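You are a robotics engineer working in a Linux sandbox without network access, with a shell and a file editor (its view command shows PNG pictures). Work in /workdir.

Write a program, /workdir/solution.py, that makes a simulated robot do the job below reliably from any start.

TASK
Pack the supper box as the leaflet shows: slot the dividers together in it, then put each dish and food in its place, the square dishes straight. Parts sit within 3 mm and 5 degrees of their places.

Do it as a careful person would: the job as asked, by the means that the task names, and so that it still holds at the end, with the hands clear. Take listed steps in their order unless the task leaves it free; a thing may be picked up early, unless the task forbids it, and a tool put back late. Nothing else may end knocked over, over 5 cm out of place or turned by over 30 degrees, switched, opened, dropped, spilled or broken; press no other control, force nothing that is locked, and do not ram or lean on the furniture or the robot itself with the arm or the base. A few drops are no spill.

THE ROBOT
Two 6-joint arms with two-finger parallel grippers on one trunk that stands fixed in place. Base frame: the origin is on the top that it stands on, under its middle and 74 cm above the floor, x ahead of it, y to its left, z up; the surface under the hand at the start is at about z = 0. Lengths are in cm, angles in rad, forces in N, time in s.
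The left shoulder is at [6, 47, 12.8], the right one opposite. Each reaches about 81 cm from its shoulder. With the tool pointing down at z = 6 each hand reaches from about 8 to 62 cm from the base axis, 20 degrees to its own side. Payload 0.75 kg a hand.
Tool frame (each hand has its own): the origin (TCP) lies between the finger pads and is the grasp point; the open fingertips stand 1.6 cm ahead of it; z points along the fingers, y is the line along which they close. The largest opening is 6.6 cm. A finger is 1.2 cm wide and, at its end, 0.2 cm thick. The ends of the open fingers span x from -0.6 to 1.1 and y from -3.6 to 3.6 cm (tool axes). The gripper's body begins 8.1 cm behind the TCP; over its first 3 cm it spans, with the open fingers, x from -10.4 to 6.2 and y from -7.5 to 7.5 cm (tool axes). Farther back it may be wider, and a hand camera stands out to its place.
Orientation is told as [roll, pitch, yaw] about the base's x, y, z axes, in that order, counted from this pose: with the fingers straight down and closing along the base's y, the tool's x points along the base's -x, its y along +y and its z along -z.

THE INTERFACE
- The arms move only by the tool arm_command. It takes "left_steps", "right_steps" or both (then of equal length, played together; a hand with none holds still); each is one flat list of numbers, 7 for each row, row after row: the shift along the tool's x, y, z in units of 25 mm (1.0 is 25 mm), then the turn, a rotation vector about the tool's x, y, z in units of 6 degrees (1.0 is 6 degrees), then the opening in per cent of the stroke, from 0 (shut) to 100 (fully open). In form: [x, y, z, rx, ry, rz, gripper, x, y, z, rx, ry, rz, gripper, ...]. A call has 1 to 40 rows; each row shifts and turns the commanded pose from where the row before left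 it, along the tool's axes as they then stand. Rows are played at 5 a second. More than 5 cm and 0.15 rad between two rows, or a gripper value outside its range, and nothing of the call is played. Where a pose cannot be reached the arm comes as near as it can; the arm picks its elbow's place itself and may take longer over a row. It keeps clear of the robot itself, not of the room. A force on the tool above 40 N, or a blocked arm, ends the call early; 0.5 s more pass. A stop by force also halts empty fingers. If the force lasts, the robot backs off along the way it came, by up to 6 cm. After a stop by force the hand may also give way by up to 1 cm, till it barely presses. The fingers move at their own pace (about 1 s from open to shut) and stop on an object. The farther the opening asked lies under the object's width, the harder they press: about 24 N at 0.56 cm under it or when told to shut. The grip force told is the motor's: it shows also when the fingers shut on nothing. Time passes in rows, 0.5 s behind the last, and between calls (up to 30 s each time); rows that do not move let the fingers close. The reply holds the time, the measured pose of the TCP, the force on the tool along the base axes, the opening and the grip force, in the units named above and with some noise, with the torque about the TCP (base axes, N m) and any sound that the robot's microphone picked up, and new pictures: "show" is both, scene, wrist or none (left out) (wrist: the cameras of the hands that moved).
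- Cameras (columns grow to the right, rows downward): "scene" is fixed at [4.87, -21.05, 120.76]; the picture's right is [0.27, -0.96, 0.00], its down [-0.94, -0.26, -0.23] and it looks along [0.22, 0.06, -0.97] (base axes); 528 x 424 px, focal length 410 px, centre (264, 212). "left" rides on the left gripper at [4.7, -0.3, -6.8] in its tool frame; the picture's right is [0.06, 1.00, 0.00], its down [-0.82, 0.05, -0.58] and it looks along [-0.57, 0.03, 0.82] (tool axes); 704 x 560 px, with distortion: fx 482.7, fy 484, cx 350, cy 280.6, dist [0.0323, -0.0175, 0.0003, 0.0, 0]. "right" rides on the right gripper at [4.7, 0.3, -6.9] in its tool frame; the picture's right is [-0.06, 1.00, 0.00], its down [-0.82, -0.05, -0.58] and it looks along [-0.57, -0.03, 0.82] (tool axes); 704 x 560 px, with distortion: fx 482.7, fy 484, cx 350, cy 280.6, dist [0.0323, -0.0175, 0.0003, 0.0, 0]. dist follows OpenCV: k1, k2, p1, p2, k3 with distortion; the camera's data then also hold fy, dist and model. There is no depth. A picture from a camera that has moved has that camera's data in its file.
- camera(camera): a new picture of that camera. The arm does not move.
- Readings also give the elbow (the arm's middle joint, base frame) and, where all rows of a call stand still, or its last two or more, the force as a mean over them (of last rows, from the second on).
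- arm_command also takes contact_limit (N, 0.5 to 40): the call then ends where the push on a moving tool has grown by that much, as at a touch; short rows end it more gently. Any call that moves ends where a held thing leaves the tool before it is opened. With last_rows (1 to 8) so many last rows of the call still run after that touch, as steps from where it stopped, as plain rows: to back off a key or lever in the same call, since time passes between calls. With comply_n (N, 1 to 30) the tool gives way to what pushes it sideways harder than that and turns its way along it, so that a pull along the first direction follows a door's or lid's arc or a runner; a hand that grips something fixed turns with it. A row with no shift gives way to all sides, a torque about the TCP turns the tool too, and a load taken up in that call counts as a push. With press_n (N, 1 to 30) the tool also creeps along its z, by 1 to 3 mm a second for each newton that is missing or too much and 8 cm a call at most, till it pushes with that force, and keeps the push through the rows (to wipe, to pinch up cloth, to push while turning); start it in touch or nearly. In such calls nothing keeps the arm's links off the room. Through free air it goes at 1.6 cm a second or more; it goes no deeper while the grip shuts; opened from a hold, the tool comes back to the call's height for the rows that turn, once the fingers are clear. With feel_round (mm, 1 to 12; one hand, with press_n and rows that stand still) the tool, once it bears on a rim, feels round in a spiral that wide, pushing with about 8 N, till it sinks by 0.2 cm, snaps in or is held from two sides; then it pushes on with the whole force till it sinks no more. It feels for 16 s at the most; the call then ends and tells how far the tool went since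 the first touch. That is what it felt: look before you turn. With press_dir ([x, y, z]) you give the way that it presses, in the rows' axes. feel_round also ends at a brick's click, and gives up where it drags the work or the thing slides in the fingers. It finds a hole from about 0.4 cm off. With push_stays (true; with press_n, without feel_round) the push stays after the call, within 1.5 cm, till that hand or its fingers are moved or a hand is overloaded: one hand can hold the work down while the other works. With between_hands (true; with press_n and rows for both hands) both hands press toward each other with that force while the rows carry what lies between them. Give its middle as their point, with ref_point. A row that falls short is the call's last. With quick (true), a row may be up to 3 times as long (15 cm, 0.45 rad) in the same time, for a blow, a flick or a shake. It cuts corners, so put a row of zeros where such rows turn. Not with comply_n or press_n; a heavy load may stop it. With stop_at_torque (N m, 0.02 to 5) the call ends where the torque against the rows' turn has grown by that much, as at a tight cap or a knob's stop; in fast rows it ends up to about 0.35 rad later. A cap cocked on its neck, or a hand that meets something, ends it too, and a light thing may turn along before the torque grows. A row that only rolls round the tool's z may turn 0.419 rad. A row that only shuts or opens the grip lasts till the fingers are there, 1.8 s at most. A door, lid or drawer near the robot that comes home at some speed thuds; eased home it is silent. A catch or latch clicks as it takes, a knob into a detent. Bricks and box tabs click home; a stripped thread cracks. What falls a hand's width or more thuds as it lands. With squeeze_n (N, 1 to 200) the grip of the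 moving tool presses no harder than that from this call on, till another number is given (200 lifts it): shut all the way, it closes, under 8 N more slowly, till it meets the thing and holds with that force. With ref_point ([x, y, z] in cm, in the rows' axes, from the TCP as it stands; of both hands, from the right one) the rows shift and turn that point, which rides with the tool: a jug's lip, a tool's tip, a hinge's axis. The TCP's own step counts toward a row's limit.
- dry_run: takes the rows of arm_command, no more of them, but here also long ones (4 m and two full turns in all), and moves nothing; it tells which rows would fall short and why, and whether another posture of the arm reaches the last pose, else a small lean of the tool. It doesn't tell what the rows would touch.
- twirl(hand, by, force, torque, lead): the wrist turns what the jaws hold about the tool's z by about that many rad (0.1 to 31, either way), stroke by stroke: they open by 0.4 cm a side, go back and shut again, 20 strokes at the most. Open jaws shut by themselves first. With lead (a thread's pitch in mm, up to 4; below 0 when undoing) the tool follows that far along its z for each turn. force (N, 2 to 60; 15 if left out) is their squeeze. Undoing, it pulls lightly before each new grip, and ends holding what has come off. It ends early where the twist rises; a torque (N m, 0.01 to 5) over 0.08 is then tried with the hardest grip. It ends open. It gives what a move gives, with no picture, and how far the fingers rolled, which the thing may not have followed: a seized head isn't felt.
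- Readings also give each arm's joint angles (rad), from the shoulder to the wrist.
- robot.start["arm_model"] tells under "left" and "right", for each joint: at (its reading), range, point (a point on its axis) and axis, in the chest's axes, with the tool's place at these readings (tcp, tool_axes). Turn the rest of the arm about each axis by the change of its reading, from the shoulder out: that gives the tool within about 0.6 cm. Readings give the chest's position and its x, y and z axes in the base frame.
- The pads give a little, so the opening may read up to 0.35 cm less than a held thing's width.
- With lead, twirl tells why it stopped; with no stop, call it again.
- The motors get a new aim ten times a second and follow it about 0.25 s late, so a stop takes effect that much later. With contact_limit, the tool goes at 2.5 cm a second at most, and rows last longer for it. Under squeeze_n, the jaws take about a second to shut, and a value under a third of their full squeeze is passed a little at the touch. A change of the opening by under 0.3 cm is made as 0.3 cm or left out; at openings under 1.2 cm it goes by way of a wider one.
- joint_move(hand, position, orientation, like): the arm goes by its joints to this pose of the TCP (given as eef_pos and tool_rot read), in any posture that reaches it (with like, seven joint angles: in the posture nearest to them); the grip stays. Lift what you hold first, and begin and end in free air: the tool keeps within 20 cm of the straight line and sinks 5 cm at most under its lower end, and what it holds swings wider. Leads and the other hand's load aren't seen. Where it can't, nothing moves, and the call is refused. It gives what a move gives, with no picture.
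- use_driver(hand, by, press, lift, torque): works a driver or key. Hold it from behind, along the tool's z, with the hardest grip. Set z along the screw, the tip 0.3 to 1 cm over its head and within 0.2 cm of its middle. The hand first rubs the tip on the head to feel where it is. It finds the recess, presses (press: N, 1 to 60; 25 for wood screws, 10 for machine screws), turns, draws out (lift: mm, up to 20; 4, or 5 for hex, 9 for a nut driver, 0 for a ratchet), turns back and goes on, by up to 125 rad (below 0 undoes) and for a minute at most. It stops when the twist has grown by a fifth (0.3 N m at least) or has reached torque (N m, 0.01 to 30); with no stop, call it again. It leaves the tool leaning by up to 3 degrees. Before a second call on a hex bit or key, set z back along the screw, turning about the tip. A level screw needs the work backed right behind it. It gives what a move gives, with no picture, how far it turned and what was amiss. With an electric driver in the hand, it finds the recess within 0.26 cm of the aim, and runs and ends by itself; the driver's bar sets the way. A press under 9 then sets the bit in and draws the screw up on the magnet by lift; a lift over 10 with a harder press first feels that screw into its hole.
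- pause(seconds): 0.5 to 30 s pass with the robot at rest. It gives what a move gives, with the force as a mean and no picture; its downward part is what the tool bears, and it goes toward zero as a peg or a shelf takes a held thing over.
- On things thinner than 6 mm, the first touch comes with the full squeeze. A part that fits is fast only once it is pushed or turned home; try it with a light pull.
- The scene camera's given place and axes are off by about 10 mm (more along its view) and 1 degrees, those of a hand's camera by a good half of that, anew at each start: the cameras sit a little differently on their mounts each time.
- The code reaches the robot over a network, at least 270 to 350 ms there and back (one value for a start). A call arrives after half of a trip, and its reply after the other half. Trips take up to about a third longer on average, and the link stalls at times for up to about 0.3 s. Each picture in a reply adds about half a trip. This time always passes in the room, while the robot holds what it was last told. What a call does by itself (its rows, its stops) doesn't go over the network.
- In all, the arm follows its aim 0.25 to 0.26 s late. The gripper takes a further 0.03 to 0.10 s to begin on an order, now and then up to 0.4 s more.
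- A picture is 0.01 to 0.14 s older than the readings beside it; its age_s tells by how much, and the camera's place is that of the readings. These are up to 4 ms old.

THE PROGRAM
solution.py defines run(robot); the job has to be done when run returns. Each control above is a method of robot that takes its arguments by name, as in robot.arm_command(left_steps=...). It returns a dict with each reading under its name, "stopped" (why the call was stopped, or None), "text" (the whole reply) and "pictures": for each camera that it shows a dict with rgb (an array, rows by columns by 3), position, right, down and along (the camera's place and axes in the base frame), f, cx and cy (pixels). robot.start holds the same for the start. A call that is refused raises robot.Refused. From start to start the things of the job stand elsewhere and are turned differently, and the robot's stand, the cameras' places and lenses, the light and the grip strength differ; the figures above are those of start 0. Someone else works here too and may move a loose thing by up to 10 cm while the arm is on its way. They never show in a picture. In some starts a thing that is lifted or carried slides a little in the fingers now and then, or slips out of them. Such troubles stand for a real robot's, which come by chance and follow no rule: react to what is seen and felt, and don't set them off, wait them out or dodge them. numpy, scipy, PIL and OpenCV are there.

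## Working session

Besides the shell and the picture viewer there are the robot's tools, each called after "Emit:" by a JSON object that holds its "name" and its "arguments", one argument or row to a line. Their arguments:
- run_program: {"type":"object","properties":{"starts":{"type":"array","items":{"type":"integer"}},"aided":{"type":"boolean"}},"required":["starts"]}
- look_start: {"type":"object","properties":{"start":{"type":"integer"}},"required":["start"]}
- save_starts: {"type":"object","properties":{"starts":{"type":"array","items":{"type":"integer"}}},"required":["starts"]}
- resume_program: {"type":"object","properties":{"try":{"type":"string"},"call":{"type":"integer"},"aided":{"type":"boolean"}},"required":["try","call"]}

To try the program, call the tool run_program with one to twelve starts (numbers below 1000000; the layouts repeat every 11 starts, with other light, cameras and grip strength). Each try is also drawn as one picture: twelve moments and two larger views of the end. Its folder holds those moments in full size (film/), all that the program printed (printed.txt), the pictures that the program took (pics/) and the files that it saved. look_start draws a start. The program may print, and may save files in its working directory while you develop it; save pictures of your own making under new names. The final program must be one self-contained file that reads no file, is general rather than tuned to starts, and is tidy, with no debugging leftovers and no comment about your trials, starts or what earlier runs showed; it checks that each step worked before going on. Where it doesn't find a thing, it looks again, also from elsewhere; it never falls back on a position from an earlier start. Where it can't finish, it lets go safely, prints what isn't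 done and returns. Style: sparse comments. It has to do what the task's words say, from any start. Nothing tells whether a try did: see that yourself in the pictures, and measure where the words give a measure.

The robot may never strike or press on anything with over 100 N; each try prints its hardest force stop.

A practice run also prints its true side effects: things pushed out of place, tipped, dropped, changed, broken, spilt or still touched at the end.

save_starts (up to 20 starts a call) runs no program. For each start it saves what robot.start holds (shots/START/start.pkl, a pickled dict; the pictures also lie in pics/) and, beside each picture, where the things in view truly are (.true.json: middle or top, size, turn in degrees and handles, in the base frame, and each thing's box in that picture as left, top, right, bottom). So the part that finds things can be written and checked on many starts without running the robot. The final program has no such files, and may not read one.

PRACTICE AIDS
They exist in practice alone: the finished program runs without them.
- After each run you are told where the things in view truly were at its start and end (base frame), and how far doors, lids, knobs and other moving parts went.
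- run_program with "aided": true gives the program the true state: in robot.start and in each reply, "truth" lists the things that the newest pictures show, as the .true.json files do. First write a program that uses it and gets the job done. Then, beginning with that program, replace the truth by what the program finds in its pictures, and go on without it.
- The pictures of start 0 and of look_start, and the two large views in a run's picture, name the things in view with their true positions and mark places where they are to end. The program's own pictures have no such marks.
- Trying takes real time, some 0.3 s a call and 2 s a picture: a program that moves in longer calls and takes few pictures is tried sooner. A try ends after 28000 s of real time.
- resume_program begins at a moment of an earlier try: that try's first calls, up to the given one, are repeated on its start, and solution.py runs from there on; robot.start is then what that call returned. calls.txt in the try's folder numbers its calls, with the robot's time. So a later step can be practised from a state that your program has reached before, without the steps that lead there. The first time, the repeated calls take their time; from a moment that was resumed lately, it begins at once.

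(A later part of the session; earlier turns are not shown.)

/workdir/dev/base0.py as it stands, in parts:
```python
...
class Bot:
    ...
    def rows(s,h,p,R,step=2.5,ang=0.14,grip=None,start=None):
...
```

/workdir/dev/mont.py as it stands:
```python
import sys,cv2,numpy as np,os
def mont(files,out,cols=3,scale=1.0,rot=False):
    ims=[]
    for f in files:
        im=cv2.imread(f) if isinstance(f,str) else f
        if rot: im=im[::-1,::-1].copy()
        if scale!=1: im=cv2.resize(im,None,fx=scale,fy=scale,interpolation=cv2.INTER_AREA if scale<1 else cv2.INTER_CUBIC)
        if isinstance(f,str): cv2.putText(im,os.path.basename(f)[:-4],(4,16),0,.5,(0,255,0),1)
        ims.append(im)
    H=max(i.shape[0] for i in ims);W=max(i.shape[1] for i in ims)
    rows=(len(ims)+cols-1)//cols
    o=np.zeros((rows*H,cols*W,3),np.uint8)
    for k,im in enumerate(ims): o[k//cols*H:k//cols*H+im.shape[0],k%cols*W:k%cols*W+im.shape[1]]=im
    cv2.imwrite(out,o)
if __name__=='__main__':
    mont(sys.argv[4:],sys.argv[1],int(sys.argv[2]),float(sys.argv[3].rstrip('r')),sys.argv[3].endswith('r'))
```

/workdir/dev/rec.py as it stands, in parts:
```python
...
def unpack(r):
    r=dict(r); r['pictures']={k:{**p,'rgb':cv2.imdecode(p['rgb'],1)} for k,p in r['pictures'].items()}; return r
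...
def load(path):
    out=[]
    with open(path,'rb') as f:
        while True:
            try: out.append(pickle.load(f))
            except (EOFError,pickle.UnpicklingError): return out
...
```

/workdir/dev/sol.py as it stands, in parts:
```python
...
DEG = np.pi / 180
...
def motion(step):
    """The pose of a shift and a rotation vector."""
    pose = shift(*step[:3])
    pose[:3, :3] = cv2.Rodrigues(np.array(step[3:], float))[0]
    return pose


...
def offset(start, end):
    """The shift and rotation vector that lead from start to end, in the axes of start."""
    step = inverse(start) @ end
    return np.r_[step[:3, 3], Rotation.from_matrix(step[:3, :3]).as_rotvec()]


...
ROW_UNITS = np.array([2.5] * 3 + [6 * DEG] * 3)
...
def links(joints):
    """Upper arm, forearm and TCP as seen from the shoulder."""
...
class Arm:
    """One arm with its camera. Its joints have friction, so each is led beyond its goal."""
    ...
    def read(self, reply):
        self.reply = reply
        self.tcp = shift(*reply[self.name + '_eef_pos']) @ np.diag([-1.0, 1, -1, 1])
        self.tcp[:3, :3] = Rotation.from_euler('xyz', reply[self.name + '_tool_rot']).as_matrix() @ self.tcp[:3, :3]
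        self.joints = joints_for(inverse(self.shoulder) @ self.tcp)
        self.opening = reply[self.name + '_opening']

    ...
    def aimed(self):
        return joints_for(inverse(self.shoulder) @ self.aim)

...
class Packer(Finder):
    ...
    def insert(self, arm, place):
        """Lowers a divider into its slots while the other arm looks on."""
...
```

```bash
cd /workdir; grep -v ' step ' runs/015_start8/log.txt | head -60 | cut -c1-200; echo; grep -v ' step ' runs/015_start9/log.txt | head -75 | cut -c1-200
```

```text
56 t153 r120 calibrated <23.31 7.15 0.00 y-6.6 t0.0> 20 0.41
60 t188 r165 examine green dish 0.63 <23.81 40.27 0.90 y19.4 t2.0> TRUE d[-0.26 -0.03 -0. ] y0.0 t0
64 t198 r173 examine white dish 0.64 <16.16 30.53 1.10 y33.8 t0.3> TRUE d[-0.34 0.06 -0.2 ] y0.6 t0
68 t208 r180 examine blue bowl 0.79 <30.36 25.07 1.28 y3.2 t0.4> TRUE d[-0.18 0.04 0.02] y0.0 t0
73 t224 r191 examine omelette 0.97 <20.73 -15.68 1.26 y129.0 t0.5> TRUE d[-0.1 0.02 -0.06] y0.4 t0
77 t232 r198 examine salmon 1.00 <49.29 -6.02 1.25 y14.2 t0.5> TRUE d[ 0.04 0.06 -0.05] y0.2 t0
81 t241 r204 examine radish 0.96 <45.63 -29.42 1.63 y-8.9 t1.4> TRUE d[ 0.15 0.06 -0.03] y0.0 t0
85 t252 r212 examine bean sweet 0.98 <20.30 -36.28 1.71 y-17.3 t3.5> TRUE d[ 0.25 -0.02 -0.11] y0.0 t0
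89 t262 r220 examine soy pot 0.64 <39.03 -28.55 3.68 y-0.1 t0.1> TRUE d[0.14 0.02 0.02] y0.0 t0
93 t271 r226 examine rice cake 0.90 <40.14 -17.84 3.21 y-3.1 t0.7> TRUE d[ 0.06 0.01 -0.11] y0.0 t0
98 t284 r235 examine long divider 0.92 <51.47 29.60 2.41 y-89.0 t1.0> TRUE d[-0.16 -0.32 -0.01] y0.4 t0
98 t284 r235 miss long divider [25.4 25.53 0.01] [ 0.88 -0.62 -82.38]
98 t284 r235 choose long divider 0.27 inf left 15.00 [ 0.1 -0. 0.51] 0.60 2.11
101 t291 r239 take long divider 0.67 1.00 <51.45 29.60 2.34 y-88.9 t0.5> [-0. -0.02 -0.07 -0.01 -0. 0. ] TRUE d[-0.16 -0.3 0.06] y0.3 t0
102 t293 r240 settle left 0 [0.02 0.1 0.17]
103 t295 r241 settle left 1 [0. 0.06 0.14]
105 t298 r244 gripped 0.49 0.60 [ 0.13 -0.07 -0.14 -0. 0. 0. ]
106 t301 r247 deliver long divider left 0.02 6.10
112 t321 r267 anchor 0.90 152 [-0.01 0. 0.01] [ 0.03 -0.06 -0.01]
112 t321 r267 anchor 0.93 220 [0.09 0.07 0.1 ] [-0.05 -0.08 0.03]
112 t321 r267 watch long divider 0.98 <23.38 7.25 8.27 y-6.9 t1.2> [-0.13 0.1 -0.23] [ 1.18 0.21 -0.07] TRUE d[-0.07 -0.01 -0.07] y0.4 t0
113 t322 r269 settle left 0 [0.29 0.05 0.11]
114 t324 r270 settle left 1 [0.01 0.08 0.03]
116 t327 r274 entered long divider 0.79 <23.34 7.24 6.45 y-6.7 t10.1> [[0.03 0.05 2.99] [0.03 0.01 3.11]] [[0.03 0.44 3.97] [0.03 0.37 4.18]] TRUE d[-0.01 -0.09 -0.85] y0.1 t1
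116 t327 r274 PRINT long divider: the long divider did not enter its slots
118 t331 r279 deliver long divider left 0.03 6.17
124 t344 r293 anchor 0.56 166 [-0.19 0.06 0.27] [0.02 0.09 0.51]
124 t344 r293 anchor 0.43 144 [-0.29 1.61 0.28] [0.03 0.57 0.51]
128 t353 r304 find_box 0.61 [-1.03 0.85 0. -0. 0. 0.01]
128 t353 r304 PRINT long divider: the box was not where it had been
130 t357 r308 deliver long divider left 0.03 6.17
137 t376 r328 anchor 0.45 176 [-0.91 0.71 0.08] [-0.26 -0.11 -0.19]
141 t385 r339 find_box 0.39 [-1.13 1.11 -0. -0. -0. -0. ]
141 t385 r339 find_box 0.40 [-1.13 1.11 -0. 0. -0. -0. ]
145 t396 r352 find_box 0.62 [-0.56 1.02 -0. 0. 0. -0. ]
145 t396 r352 PRINT long divider: the box was not where it had been
147 t400 r356 deliver long divider left 0.03 6.17
153 t412 r370 anchor 0.49 162 [1.03 0.25 0.1 ] [-0.27 -0.02 0.76]
157 t420 r380 find_box 0.40 [-0.41 0.95 -0. -0. -0. 0.01]
157 t420 r380 find_box 0.40 [-0.41 0.95 -0. -0. -0. 0.01]
161 t428 r390 find_box 0.78 [-0.09 1.17 -0. -0. 0. 0.01]
161 t428 r390 PRINT long divider: the box was not where it had been
163 t432 r393 deliver long divider left 0.04 6.17
169 t443 r405 anchor 0.50 163 [-0.91 0.63 0.41] [-0.2 0.03 -0.18]
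173 t451 r415 find_box 0.40 [-0.31 1. -0. -0. 0. -0. ]
173 t451 r415 find_box 0.40 [-0.31 1. -0. -0. -0. -0. ]
177 t459 r424 find_box 0.43 [-0.32 1.33 -0. 0. 0. -0. ]
177 t459 r425 find_box 0.43 [-0.31 1.33 -0. 0. -0. -0. ]
177 t459 r425 PRINT long divider: the box was not found again
179 t462 r428 deliver long divider left 0.04 6.17
185 t472 r440 anchor 0.51 160 [1.17 0.51 0.2 ] [-0.23 0.03 0.39]
189 t479 r449 find_box 0.34 [-0.5 1.2 -0. -0. -0. 0. ]
189 t479 r450 find_box 0.34 [-0.53 1.2 -0. -0. -0. 0. ]
193 t495 r468 find_box 0.49 [0.17 1.79 0. 0. 0. 0. ]
193 t495 r469 find_box 0.47 [ 0.17 1.8 -0. 0. -0. 0. ]
193 t495 r469 PRINT long divider: the box was not found again
195 t499 r472 deliver long divider left 0.04 6.17
201 t510 r485 anchor 0.53 137 [-0.76 0.23 0.12] [-0.15 -0. 0.53]
201 t510 r485 anchor 0.30 177 [-1.24 0.07 0.02] [-0.3 -0.18 0.56]
205 t520 r497 find_box 0.41 [-0.97 0.76 -0. 0. -0. 0.01]

57 t153 r118 calibrated <37.89 2.45 0.00 y3.6 t0.0> 20 0.56
60 t193 r168 PRINT the left arm was stopped (out of reach)
64 t203 r176 examine white dish 0.82 <22.58 30.86 1.01 y60.9 t0.4> TRUE d[-0.25 0.09 -0.11] y0.8 t0
68 t212 r182 examine blue bowl 0.80 <28.34 18.68 1.30 y12.0 t0.6> TRUE d[-0.13 -0.01 0. ] y0.0 t0
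73 t225 r192 examine omelette 0.93 <34.02 -19.08 2.27 y42.9 t24.8> TRUE d[-0.08 0.05 -0.17] y0.7 t25
77 t234 r199 examine salmon 0.97 <49.95 -15.40 1.30 y92.2 t0.3> TRUE d[-0.02 0.06 -0.1 ] y0.4 t0
81 t242 r205 examine radish 0.89 <24.11 -36.68 1.69 y23.9 t1.3> TRUE d[-0. -0.02 -0.09] y0.0 t0
85 t251 r212 examine bean sweet 0.95 <31.57 -44.63 3.09 y1.5 t3.4> TRUE d[ 0.03 0.11 -0.29] y0.0 t0
89 t261 r219 examine soy pot 0.90 <52.59 -28.59 2.74 y6.5 t0.7> TRUE d[-0.06 0. -0.24] y0.0 t0
93 t271 r228 examine rice cake 0.82 <39.58 -30.54 3.22 y10.4 t0.7> TRUE d[-0.03 0.01 -0.12] y0.0 t0
98 t287 r238 examine long divider 0.98 <52.96 35.54 2.42 y-86.1 t0.1> TRUE d[-0.1 -0.32 -0.02] y0.8 t0
98 t287 r238 miss long divider [17.13 32.06 0.02] [ 0.11 0.09 -89.77]
98 t287 r238 choose long divider 0.35 inf left 15.00 [ 0.1 -0. 0.51] 0.60 2.22
101 t293 r242 take long divider 0.68 1.00 <52.96 35.53 2.62 y-86.3 t0.0> [ 0. 0. 0.2 0. -0. -0. ] TRUE d[-0.1 -0.33 -0.22] y1.0 t0
102 t295 r244 settle left 0 [0.23 0.19 0.26]
103 t297 r245 settle left 1 [0.07 0.07 0.02]
105 t301 r247 gripped 0.47 0.60 [-0.06 0. 0.05 0. -0. -0. ]
106 t304 r251 deliver long divider left 0.10 6.10
112 t322 r270 anchor 0.96 135 [ 0.04 -0.04 0.06] [ 0.05 -0.02 -0.01]
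112 t322 r270 anchor 0.89 174 [ 0.06 -0.09 0.1 ] [-0.24 0.14 -0.05]
112 t322 r270 watch long divider 0.81 <38.00 2.31 8.00 y3.2 t1.1> [ 0.04 0.08 -0.15] [ 0.93 -0.08 -0.02] TRUE d[-0.01 -0.05 -0. ] y0.4 t0
113 t324 r272 settle left 0 [0.14 0.09 0.64]
114 t325 r273 settle left 1 [0.04 0.14 0.51]
115 t327 r275 settle left 2 [0.01 0.15 0.33]
116 t329 r277 settle left 3 [0.01 0.02 0.33]
117 t330 r278 settle left 4 [0. 0.02 0.45]
118 t332 r280 settle left 5 [0.16 0.23 0.78]
120 t334 r283 entered long divider 0.80 <37.87 2.42 5.72 y3.5 t1.4> [[ 0.03 0.01 3.3 ] [ 0.03 -0.04 3.27]] [[-0.02 0.04 3.28] [-0.02 -0.01 3.36]] TRUE d[ 0.02 -0.07 -0.02] y0.1 t1
120 t334 r283 PRINT long divider: the long divider did not enter its slots
122 t339 r287 deliver long divider left 0.10 6.14
128 t350 r300 anchor 0.97 157 [0.03 0.03 0.04] [ 0.15 -0.06 0.23]
128 t350 r300 anchor 0.91 160 [ 0. -0.11 0.08] [-0.29 -0.01 0.4 ]
128 t350 r300 watch long divider 0.97 <37.94 2.41 8.17 y3.5 t0.0> [-0.04 0.02 -0.18] [ 0.2 -0.01 -0.33] TRUE d[ 0.04 -0.06 0.03] y0.2 t1
129 t352 r301 settle left 0 [0.05 0.09 0.04]
131 t355 r305 entered long divider 0.89 <37.91 2.55 5.47 y3.4 t1.0> [[0.02 0.16 2.83] [0.02 0.05 2.99]] [[0.05 0.16 2.91] [0.05 0.08 3.25]] TRUE d[ 0.07 -0.1 0.13] y0.2 t1
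131 t355 r305 PRINT long divider: the long divider did not enter its slots
133 t359 r310 deliver long divider left 0.11 6.28
139 t369 r321 anchor 0.59 152 [-1. 0.56 0. ] [0.05 0. 0.52]
143 t376 r330 find_box 0.43 [-0.92 1.08 0. 0. -0. 0.01]
143 t376 r330 find_box 0.43 [-0.76 1.11 0. 0. 0. 0.01]
147 t387 r343 find_box 0.55 [-0.12 1.45 0. 0. 0. 0.01]
147 t387 r343 find_box 0.55 [-0.11 1.46 0. 0. 0. 0.01]
147 t387 r343 PRINT long divider: the box was not found again
149 t391 r346 deliver long divider left 0.11 6.28
155 t400 r358 anchor 0.60 144 [-0.85 0.48 -0. ] [-0.04 0.06 0.55]
155 t400 r358 anchor 0.21 126 [0.89 0.26 0. ] [ 0.08 -0.24 0.57]
159 t408 r367 find_box 0.44 [-0.79 1.6 0. -0. -0. 0.01]
159 t408 r367 find_box 0.43 [-0.86 1.6 0. -0. -0. 0.01]
163 t421 r381 find_box 0.59 [ 0.86 1.3 0. 0. -0. 0.01]
163 t421 r381 find_box 0.48 [ 1.29 2.36 0. 0. -0. 0.01]
163 t421 r381 PRINT long divider: the box was not found again
165 t424 r385 deliver long divider left 0.11 6.28
171 t436 r398 anchor 0.59 138 [0.99 0.02 0.1 ] [-0.27 -0.03 0.59]
171 t436 r398 anchor 0.35 176 [-0.82 1.34 0.31] [-0.25 -0.44 0.32]
175 t446 r410 find_box 0.41 [-0.97 1.17 0. -0. -0. 0.01]
175 t446 r410 find_box 0.42 [-0.97 1.17 0. -0. -0. 0.01]
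179 t456 r422 find_box 0.39 [ 1.54 0.47 0. -0. 0. 0.01]
179 t456 r422 find_box 0.42 [ 1.21 2.81 0. 0. -0. 0.01]
179 t456 r422 PRINT long divider: the box was not found again
181 t459 r425 deliver long divider left 0.11 6.28
187 t469 r436 anchor 0.53 137 [-0.77 0.48 -0.35] [0.14 0.1 0.54]
187 t469 r436 anchor 0.76 165 [0.5 0.96 1.34] [1.56 0.22 0.82]
191 t478 r448 find_box 0.42 [ 1.07 0.7 0. -0. -0. 0.01]
191 t478 r448 find_box 0.42 [ 1.07 0.7 0. -0. -0. 0.01]
196 t496 r469 find_box 0.81 [ 0.14 0.83 0. 0. -0. 0.01]
196 t496 r469 PRINT long divider: the box was not where it had been
198 t500 r473 deliver long divider left 0.09 6.28
204 t511 r487 anchor 0.56 126 [-0.61 0.31 0.15] [0.09 0.06 0.34]
204 t511 r487 anchor 0.38 160 [-0.24 1.15 0.31] [ 0.11 -0.33 0.36]
208 t527 r505 find_box 0.47 [ 1.71 0.63 -0. -0. 0. 0.01]
208 t527 r505 find_box 0.47 [ 1.71 0.63 -0. -0. 0. 0.01]
212 t538 r518 find_box 0.53 [-0.09 1.32 -0. 0. 0. 0.01]
212 t538 r518 find_box 0.77 [ 0.17 1.45 -0. -0. 0. 0.01]
212 t538 r518 PRINT long divider: the box was not where it had been
214 t541 r521 deliver long divider left 0.07 6.28
```

View /workdir/runs/015_start8/film.png

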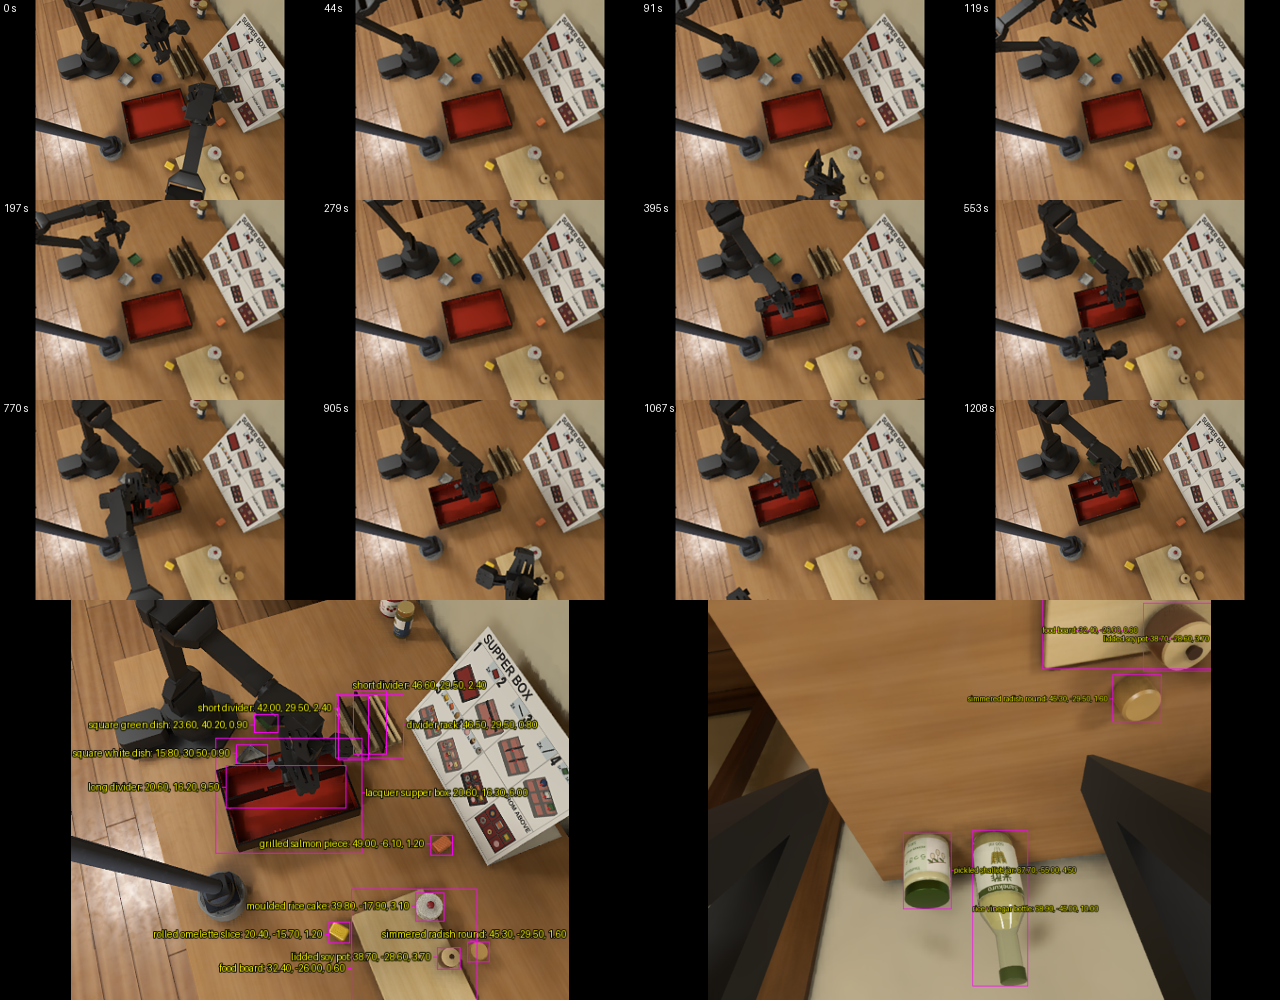

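```bash
cd /workdir && export OMP_NUM_THREADS=1 && cat > dev/calls.py <<'E'
import sys; sys.path.insert(0,'/workdir/dev')
from rec import load
import numpy as np,glob
L=load(glob.glob('/workdir/runs/%s*/rec.pkl'%sys.argv[1])[0]); a,b=map(int,sys.argv[2:4]); want=sys.argv[4].split(',') if len(sys.argv)>4 else []
for n in range(a,min(b+1,len(L))):
    nm,k,r=L[n]; h='left' if 'left_steps' in k else 'right'; rows=np.reshape(k.get(h+'_steps',[0]*7),(-1,7))
    s='%d %s %dr sum%s g%.0f %s pos%s F%s op%.2f gf%.0f %s'%(n,h[0],len(rows),np.round(rows[:,:3].sum(0)*2.5,2),rows[-1,6],{a:b for a,b in k.items() if 'steps' not in a} or '',r[h+'_eef_pos'],r[h+'_ft_force'],r[h+'_opening'],r[h+'_grip_force'],r['stopped'] or '')
    for t in r.get('truth') or []:
        if any(w in t['name'] for w in want): s+=' | %s %s y%.0f t%d'%(t['name'][:8],t['centre'],t['yaw'],t['tilt'])
    ex=[l for l in r['text'].split('\n') if not l.startswith(('time_s','left_','right_','chest','pictures','truth'))]
    print(s.replace(', ',' '),*ex)
E
python3 dev/calls.py 015_start8 112 121 long,box; python3 dev/calls.py 015_start9 112 136 long,box | cut -c1-330;  python3 dev/calls.py 015_start9 58 60
```

```text
112 r 1r sum[0. 0. 0.] g100 {'show': 'wrist'} pos[40.65 1.33 20.35] F[-6.4 -3.9 -0.9] op6.60 gf0  | lacquer  [23.1 7.2 2.2] y-7 t0 | long div [23.1 7.3 8.2] y-7 t0 right joints allow a turn about the tool's z of: [0.175, -6.109]
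113 l 2r sum[-0.19 -0.04  1.47] g0  pos[23.14 7.39 8.65] F[0.2 -0.8 1.0] op0.49 gf32  | lacquer  [23.1 7.2 2.2] y-7 t0 | long div [23.4 7.1 6.9] y-7 t1 left joints allow a turn about the tool's z of: [1.222, -4.887]
114 l 4r sum[-0.36  0.07 -0.07] g0  pos[22.87 7.46 8.57] F[-0.5 -0.6 1.3] op0.49 gf33  | lacquer  [23.1 7.2 2.2] y-7 t0 | long div [23.1 7.2 6.8] y-6 t1 left joints allow a turn about the tool's z of: [1.222, -4.887]
115 l 4r sum[-0.45  0.06  1.62] g0  pos[22.89 7.44 7.34] F[-2.1 4.6 10.1] op0.49 gf32  | lacquer  [23.1 7.1 2.2] y-7 t0 | long div [23.1 7.1 5.6] y-7 t1 left joints allow a turn about the tool's z of: [1.222, -4.887]
116 r 1r sum[0. 0. 0.] g100 {'show': 'wrist'} pos[40.66 1.34 20.36] F[-3.5 -2.6 -0.4] op6.60 gf0  | lacquer  [23.1 7.1 2.2] y-7 t0 | long div [23.1 7.1 5.6] y-7 t1 right joints allow a turn about the tool's z of: [0.175, -6.109]
117 l 4r sum[0. 0. 0.] g0  pos[22.88 7.43 7.3] F[-1.6 3.5 9.3] op0.49 gf33  | lacquer  [23.1 7.1 2.2] y-7 t0 | long div [23.1 7.1 5.5] y-7 t1 left joints allow a turn about the tool's z of: [1.222, -4.887]
118 l 7r sum[ 1.77  0.44 -5.64] g0  pos[22.66 7.58 10.69] F[-0.3 -1.0 -7.3] op0.49 gf33  | lacquer  [22.9 7.3 5.6] y-7 t0 | long div [22.9 7.3 9.0] y-7 t1 left joints allow a turn about the tool's z of: [1.222, -4.887]
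119 l 1r sum[ 0.14 -0.08  0.13] g0  pos[22.69 7.57 10.77] F[1.1 -0.1 -7.1] op0.49 gf33  | lacquer  [22.9 7.3 5.7] y-6 t0 | long div [22.9 7.3 9.0] y-7 t1 left joints allow a turn about the tool's z of: [1.047, -4.887]
120 l 3r sum[-0.83 -0.4   2.5 ] g0  pos[22.73 7.65 9.71] F[0.2 -0.2 -3.3] op0.49 gf33  | lacquer  [22.9 7.3 4.6] y-6 t1 | long div [23.0 7.3 8.0] y-6 t1 left joints allow a turn about the tool's z of: [1.222, -4.887]
121 r 4r sum[ -1.96 -11.69  -3.95] g100  pos[32.75 -1.07 28.82] F[4.3 4.6 2.8] op6.60 gf0  | lacquer  [23.0 7.3 4.6] y-6 t1 | long div [23.0 7.4 7.9] y-6 t1 right joints allow a turn about the tool's z of: [0.349, -5.585]
112 r 1r sum[0. 0. 0.] g100 {'show': 'wrist'} pos[47.93 -19.44 22.04] F[0.1 0.5 0.7] op6.59 gf0  | lacquer  [38.1 1.9 2.2] y-177 t0 | long div [38.2 1.7 8.0] y3 t0 right joints allow a turn about the tool's z of: [1.047, -4.887]
113 l 3r sum[-0.56 -0.47  2.57] g0  pos[37.41 1.85 8.24] F[0.3 -2.0 0.6] op0.47 gf33  | lacquer  [38.1 1.9 2.2] y-177 t0 | long div [38.2 1.9 6.2] y3 t1 left joints allow a turn about the tool's z of: [1.047, -4.887]
114 l 4r sum[-0.32  0.11 -0.17] g0  pos[37.23 1.86 8.37] F[2.0 -1.2 1.2] op0.47 gf33  | lacquer  [38.1 1.9 2.2] y-177 t0 | long div [38.0 1.9 6.3] y4 t1 left joints allow a turn about the tool's z of: [1.047, -4.887]
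115 l 4r sum[-0.   -0.   -0.06] g0  pos[37.26 1.85 8.52] F[-0.6 -0.1 1.0] op0.47 gf33  | lacquer  [38.1 1.9 2.2] y-177 t0 | long div [38.1 1.9 6.5] y3 t1 left joints allow a turn about the tool's z of: [1.047, -4.887]
116 l 4r sum[-0.03 -0.01  0.  ] g0  pos[37.27 1.77 8.49] F[0.9 -1.2 0.8] op0.47 gf33  | lacquer  [38.1 1.9 2.2] y-177 t0 | long div [38.1 1.8 6.5] y3 t1 left joints allow a turn about the tool's z of: [1.047, -4.887]
117 l 4r sum[-0.02 -0.05 -0.01] g0  pos[37.26 1.78 8.37] F[1.0 -0.5 0.8] op0.47 gf33  | lacquer  [38.1 1.9 2.2] y-177 t0 | long div [38.1 1.8 6.3] y4 t1 left joints allow a turn about the tool's z of: [1.047, -4.887]
118 l 4r sum[ 0.01 -0.04 -0.09] g0  pos[37.11 1.95 8.11] F[1.6 -2.3 0.2] op0.47 gf33  | lacquer  [38.1 1.9 2.2] y-177 t0 | long div [37.9 2.0 6.1] y3 t1 left joints allow a turn about the tool's z of: [1.047, -4.887]
119 l 3r sum[-0.12  0.14  1.02] g0  pos[37.29 1.77 7.79] F[0.3 0.5 2.3] op0.47 gf33  | lacquer  [38.1 1.9 2.2] y-177 t0 | long div [38.1 1.8 5.8] y3 t1 left joints allow a turn about the tool's z of: [1.047, -4.887]
120 r 1r sum[0. 0. 0.] g100 {'show': 'wrist'} pos[47.84 -19.44 21.84] F[-0.2 -0.7 0.8] op6.59 gf0  | lacquer  [38.1 1.9 2.2] y-177 t0 | long div [38.1 1.8 5.7] y3 t1 right joints allow a turn about the tool's z of: [1.047, -4.887]
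121 l 4r sum[0. 0. 0.] g0  pos[37.3 1.81 7.7] F[1.2 1.0 2.2] op0.47 gf32  | lacquer  [38.1 1.9 2.2] y-177 t0 | long div [38.1 1.9 5.7] y3 t1 left joints allow a turn about the tool's z of: [1.047, -4.887]
122 l 7r sum[ 1.45  0.47 -5.51] g0  pos[37.43 1.75 11.25] F[0.9 -1.9 -2.1] op0.47 gf33  | lacquer  [38.0 1.9 2.2] y-176 t0 | long div [38.2 1.8 9.2] y3 t1 left joints allow a turn about the tool's z of: [1.047, -4.887]
123 l 1r sum[-0.19 -0.23  0.41] g0  pos[37.37 1.83 11.37] F[1.2 -1.5 -1.7] op0.47 gf33  | lacquer  [38.0 1.9 2.2] y-176 t0 | long div [38.2 1.8 9.3] y3 t1 left joints allow a turn about the tool's z of: [1.047, -4.887]
124 l 3r sum[-0.65 -0.17  2.45] g0  pos[37.35 1.74 10.46] F[0.4 0.0 1.2] op0.47 gf33  | lacquer  [38.0 1.9 2.2] y-176 t0 | long div [38.2 1.8 8.4] y4 t1 left joints allow a turn about the tool's z of: [1.047, -4.887]
125 r 12r sum[ 9.92 -8.28  4.78] g100  pos[37.53 -10.85 28.36] F[-0.5 0.4 -1.3] op6.59 gf0  | lacquer  [38.0 1.9 2.2] y-176 t0 | long div [38.2 1.8 8.3] y4 t1 right joints allow a turn about the tool's z of: [1.745, -4.189]
126 r 1r sum[0. 0. 0.] g100 {'show': 'wrist'} pos[37.54 -10.87 28.39] F[0.9 -0.8 -1.3] op6.59 gf0  | lacquer  [38.0 1.9 2.2] y-176 t0 | long div [38.1 1.8 8.3] y4 t1 right joints allow a turn about the tool's z of: [1.745, -4.189]
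127 r 12r sum[-8.73 12.24  6.28] g100  pos[49.29 -8.45 17.93] F[-3.7 -2.1 -0.8] op6.59 gf0  | lacquer  [38.0 1.9 2.2] y-176 t0 | long div [38.1 1.8 8.2] y4 t1 right joints allow a turn about the tool's z of: [0.698, -5.236]
128 r 1r sum[0. 0. 0.] g100 {'show': 'wrist'} pos[49.33 -8.43 17.95] F[-3.0 -1.7 0.9] op6.59 gf0  | lacquer  [38.0 1.9 2.2] y-176 t0 | long div [38.1 1.8 8.2] y4 t1 right joints allow a turn about the tool's z of: [0.698, -5.236]
129 l 2r sum[-0.38 -0.1   1.4 ] g0  pos[37.25 1.82 8.95] F[0.3 -0.8 1.5] op0.47 gf33  | lacquer  [38.0 1.9 2.2] y-176 t0 | long div [38.1 1.9 6.9] y4 t1 left joints allow a turn about the tool's z of: [1.047, -4.887]
130 l 4r sum[-0.36 -0.03  1.63] g0  pos[37.29 1.86 7.59] F[-1.9 2.2 9.2] op0.47 gf33  | lacquer  [38.0 1.9 2.2] y-176 t0 | long div [38.1 1.9 5.6] y4 t1 left joints allow a turn about the tool's z of: [1.047, -4.887]
131 r 1r sum[0. 0. 0.] g100 {'show': 'wrist'} pos[49.37 -8.42 17.96] F[-1.9 -1.3 -0.1] op6.59 gf0  | lacquer  [38.0 1.9 2.2] y-176 t0 | long div [38.1 1.9 5.6] y4 t1 right joints allow a turn about the tool's z of: [0.698, -5.236]
132 l 4r sum[0. 0. 0.] g0  pos[37.27 1.85 7.56] F[-1.5 1.7 7.4] op0.47 gf33  | lacquer  [38.0 1.9 2.2] y-176 t0 | long div [38.1 1.9 5.5] y4 t1 left joints allow a turn about the tool's z of: [1.047, -4.887]
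133 l 7r sum[ 1.6   0.54 -6.01] g0  pos[37.19 1.96 10.45] F[1.4 -2.4 -6.8] op0.47 gf33  | lacquer  [38.0 2.1 5.0] y-176 t1 | long div [38.0 2.0 8.4] y4 t0 left joints allow a turn about the tool's z of: [1.047, -4.887]
134 l 1r sum[ 0.22 -0.04  0.13] g0  pos[37.24 1.87 10.72] F[0.2 0.4 -6.5] op0.47 gf33  | lacquer  [38.0 1.9 5.2] y-176 t0 | long div [38.0 1.9 8.7] y4 t0 left joints allow a turn about the tool's z of: [1.047, -4.887]
135 l 2r sum[-0.5  -0.3   1.56] g0  pos[37.2 1.83 9.94] F[2.7 -4.9 -4.7] op0.47 gf33  | lacquer  [38.0 1.9 4.5] y-176 t0 | long div [38.0 1.9 7.9] y4 t1 left joints allow a turn about the tool's z of: [1.047, -4.887]
136 r 11r sum[  7.43 -12.89  -7.29] g100  pos[39.28 -11.5 30.03] F[4.5 2.6 1.7] op6.59 gf0  | lacquer  [38.0 1.9 4.5] y-176 t0 | long div [38.0 1.9 7.9] y4 t1 right joints allow a turn about the tool's z of: [1.745, -4.189]
58 l 15r sum[  3.91 -43.61  36.  ] g100  pos[29.64 46.95 11.83] F[3.5 -0.1 0.5] op6.59 gf0  left joints allow a turn about the tool's z of: [1.047, -4.887]
59 l 1r sum[0. 0. 0.] g100 {'show': 'wrist'} pos[29.55 46.97 11.76] F[2.9 -1.2 0.9] op6.59 gf0  left joints allow a turn about the tool's z of: [1.047, -4.887]
60 l 19r sum[ 12.05 -10.05   6.19] g100  pos[15.81 53.87 10.43] F[1.0 2.5 -1.0] op6.59 gf0  left hand out of reach, approached as far as the arm can: row 16 (row 16: the arm would meet the robot's body; short by 0.2 cm and 0.087 rad) left joints allow a turn about the tool's z of: [1.571, 0.0]
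```

```bash
cd /workdir && python3 dev/mont.py w/a.png 1 1 runs/015_start8/ov/112_watch.jpg runs/015_start9/ov/112_watch.jpg
```

```text
(no output)
```

View /workdir/w/a.png

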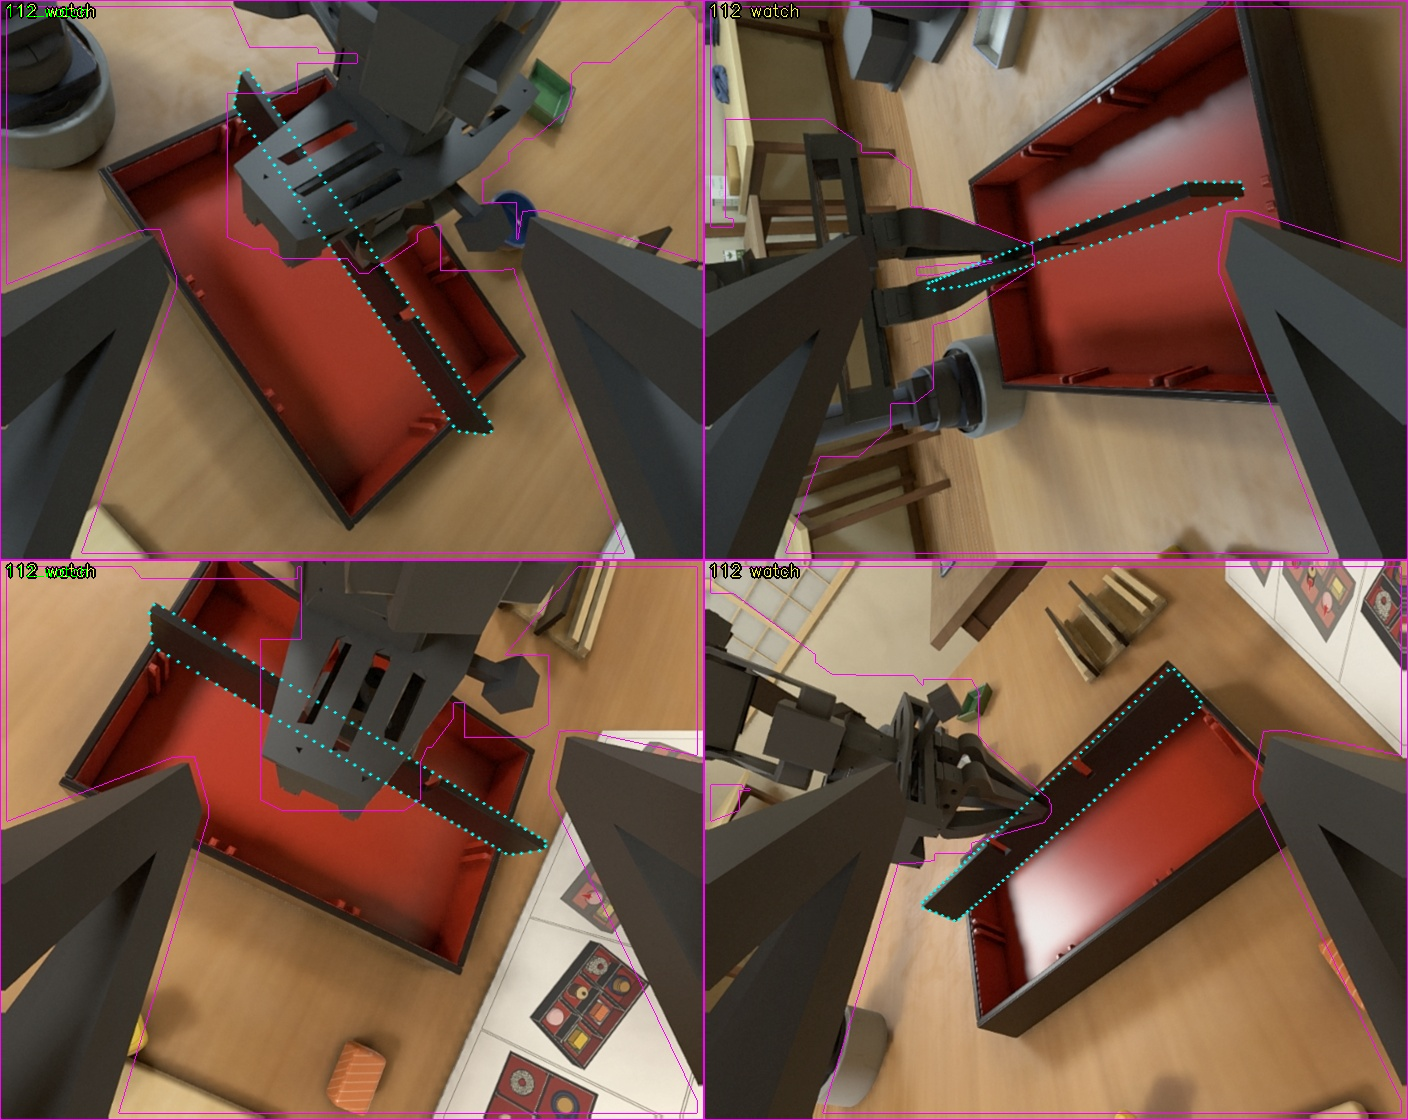

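```bash
cd /workdir && export OMP_NUM_THREADS=1 && cat > w/stiff.py <<'E'
import sys; sys.path.insert(0,'/workdir/dev')
from sol import *; from rec import *
import glob
np.set_printoptions(precision=2,suppress=True,linewidth=200)
def jac(q):
    T=links(q)[2]; return np.array([np.r_[(links(q+d)[2]-T)[:3,3]/100,T[:3,:3]@offset(T,links(q+d)[2])[3:]] for d in np.eye(6)*1e-5]).T/1e-5
for run,last in (('015_start8',330),('015_start9',59),('013_start4',200)):
    L=load('/workdir/runs/%s/rec.pkl'%run)
    class R: start=unpack(L[0][2])
    for h in('left','right'):
        a=Arm(R,h); D=[];T=[]
        for nm,k,r in L[1:last]:
            if h+'_steps' not in k: continue
            for row in np.reshape(k[h+'_steps'],(-1,7)): a.aim=a.aim@motion(row[:6]*ROW_UNITS)
            a.read(r)
            if r['stopped'] or 'out of reach' in r['text']: break
            D.append(a.aimed()-a.joints); T.append(-jac(a.joints).T@np.r_[r[h+'_ft_force'],r[h+'_wrist_torque']])
        D,T=np.array(D),np.array(T)
        fit=[np.polyfit(D[:,j],T[:,j],1) for j in range(6)]
        print(run,h,len(D),'K',np.array([f[0] for f in fit]),'r',np.array([np.corrcoef(D[:,j],T[:,j])[0,1] for j in range(6)]),'meanD',D.mean(0)/DEG,'sd',D.std(0)/DEG)
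import pickle
for n in (98,106,122,133): print(pickle.load(open('/workdir/runs/015_start9/ck/%d.pkl'%n,'rb'))['arms'][0]['sag']/DEG)
E
python3 w/stiff.py
```

```text
015_start8 left 115 K [ 0.86 62.65 65.53  8.21 -8.06  0.21] r [ 0.02  0.63  0.65  0.27 -0.09  0.06] meanD [ 0.02 -0.36 -0.04 -0.06 -0.26 -0.03] sd [0.31 0.75 0.56 0.39 0.32 0.39]
015_start8 right 177 K [ 0.37  1.71 21.63  2.38 -0.47  0.34] r [ 0.    0.04  0.35  0.13 -0.01  0.15] meanD [ 0.14  0.18 -0.57  0.12  0.2   0.2 ] sd [0.4  0.53 0.82 0.55 0.44 0.64]
015_start9 left 29 K [-6.01 -1.51  6.9  -1.84 -5.37  0.01] r [-0.21 -0.08  0.21 -0.11 -0.12  0.  ] meanD [ 0.01 -0.   -0.15 -0.05 -0.12  0.  ] sd [0.61 0.77 1.35 0.53 0.67 0.62]
015_start9 right 29 K [ -0.67 -17.22  48.05   2.44  -7.16   0.81] r [-0.03 -0.29  0.5   0.2  -0.09  0.27] meanD [ 0.45  0.32 -0.37 -0.77 -0.02  0.55] sd [0.68 0.36 0.51 0.68 0.35 0.66]
013_start4 left 45 K [ 0.02 -7.1  88.19  0.48  0.26 -0.01] r [ 0.03 -0.24  0.73  0.14  0.09 -0.13] meanD [-8.19  0.14 -0.4   0.46 -2.71 -7.88] sd [37.51  0.64  0.43  2.27 12.32 35.92]
013_start4 right 54 K [-2.93  3.85 26.53  1.46 16.29  0.34] r [-0.11  0.1   0.45  0.12  0.2   0.13] meanD [-0.11 -0.09  0.03  0.15 -0.19  0.01] sd [0.51 0.48 0.65 0.63 0.32 0.59]
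[0. 0. 0. 0. 0. 0.]
[-0.14 -0.97  0.19 -0.29 -0.83  0.41]
[-0.33 -1.6   0.52 -0.01 -0.76 -0.1 ]
[-0.38 -1.48  0.53  0.05 -0.71 -0.16]
```

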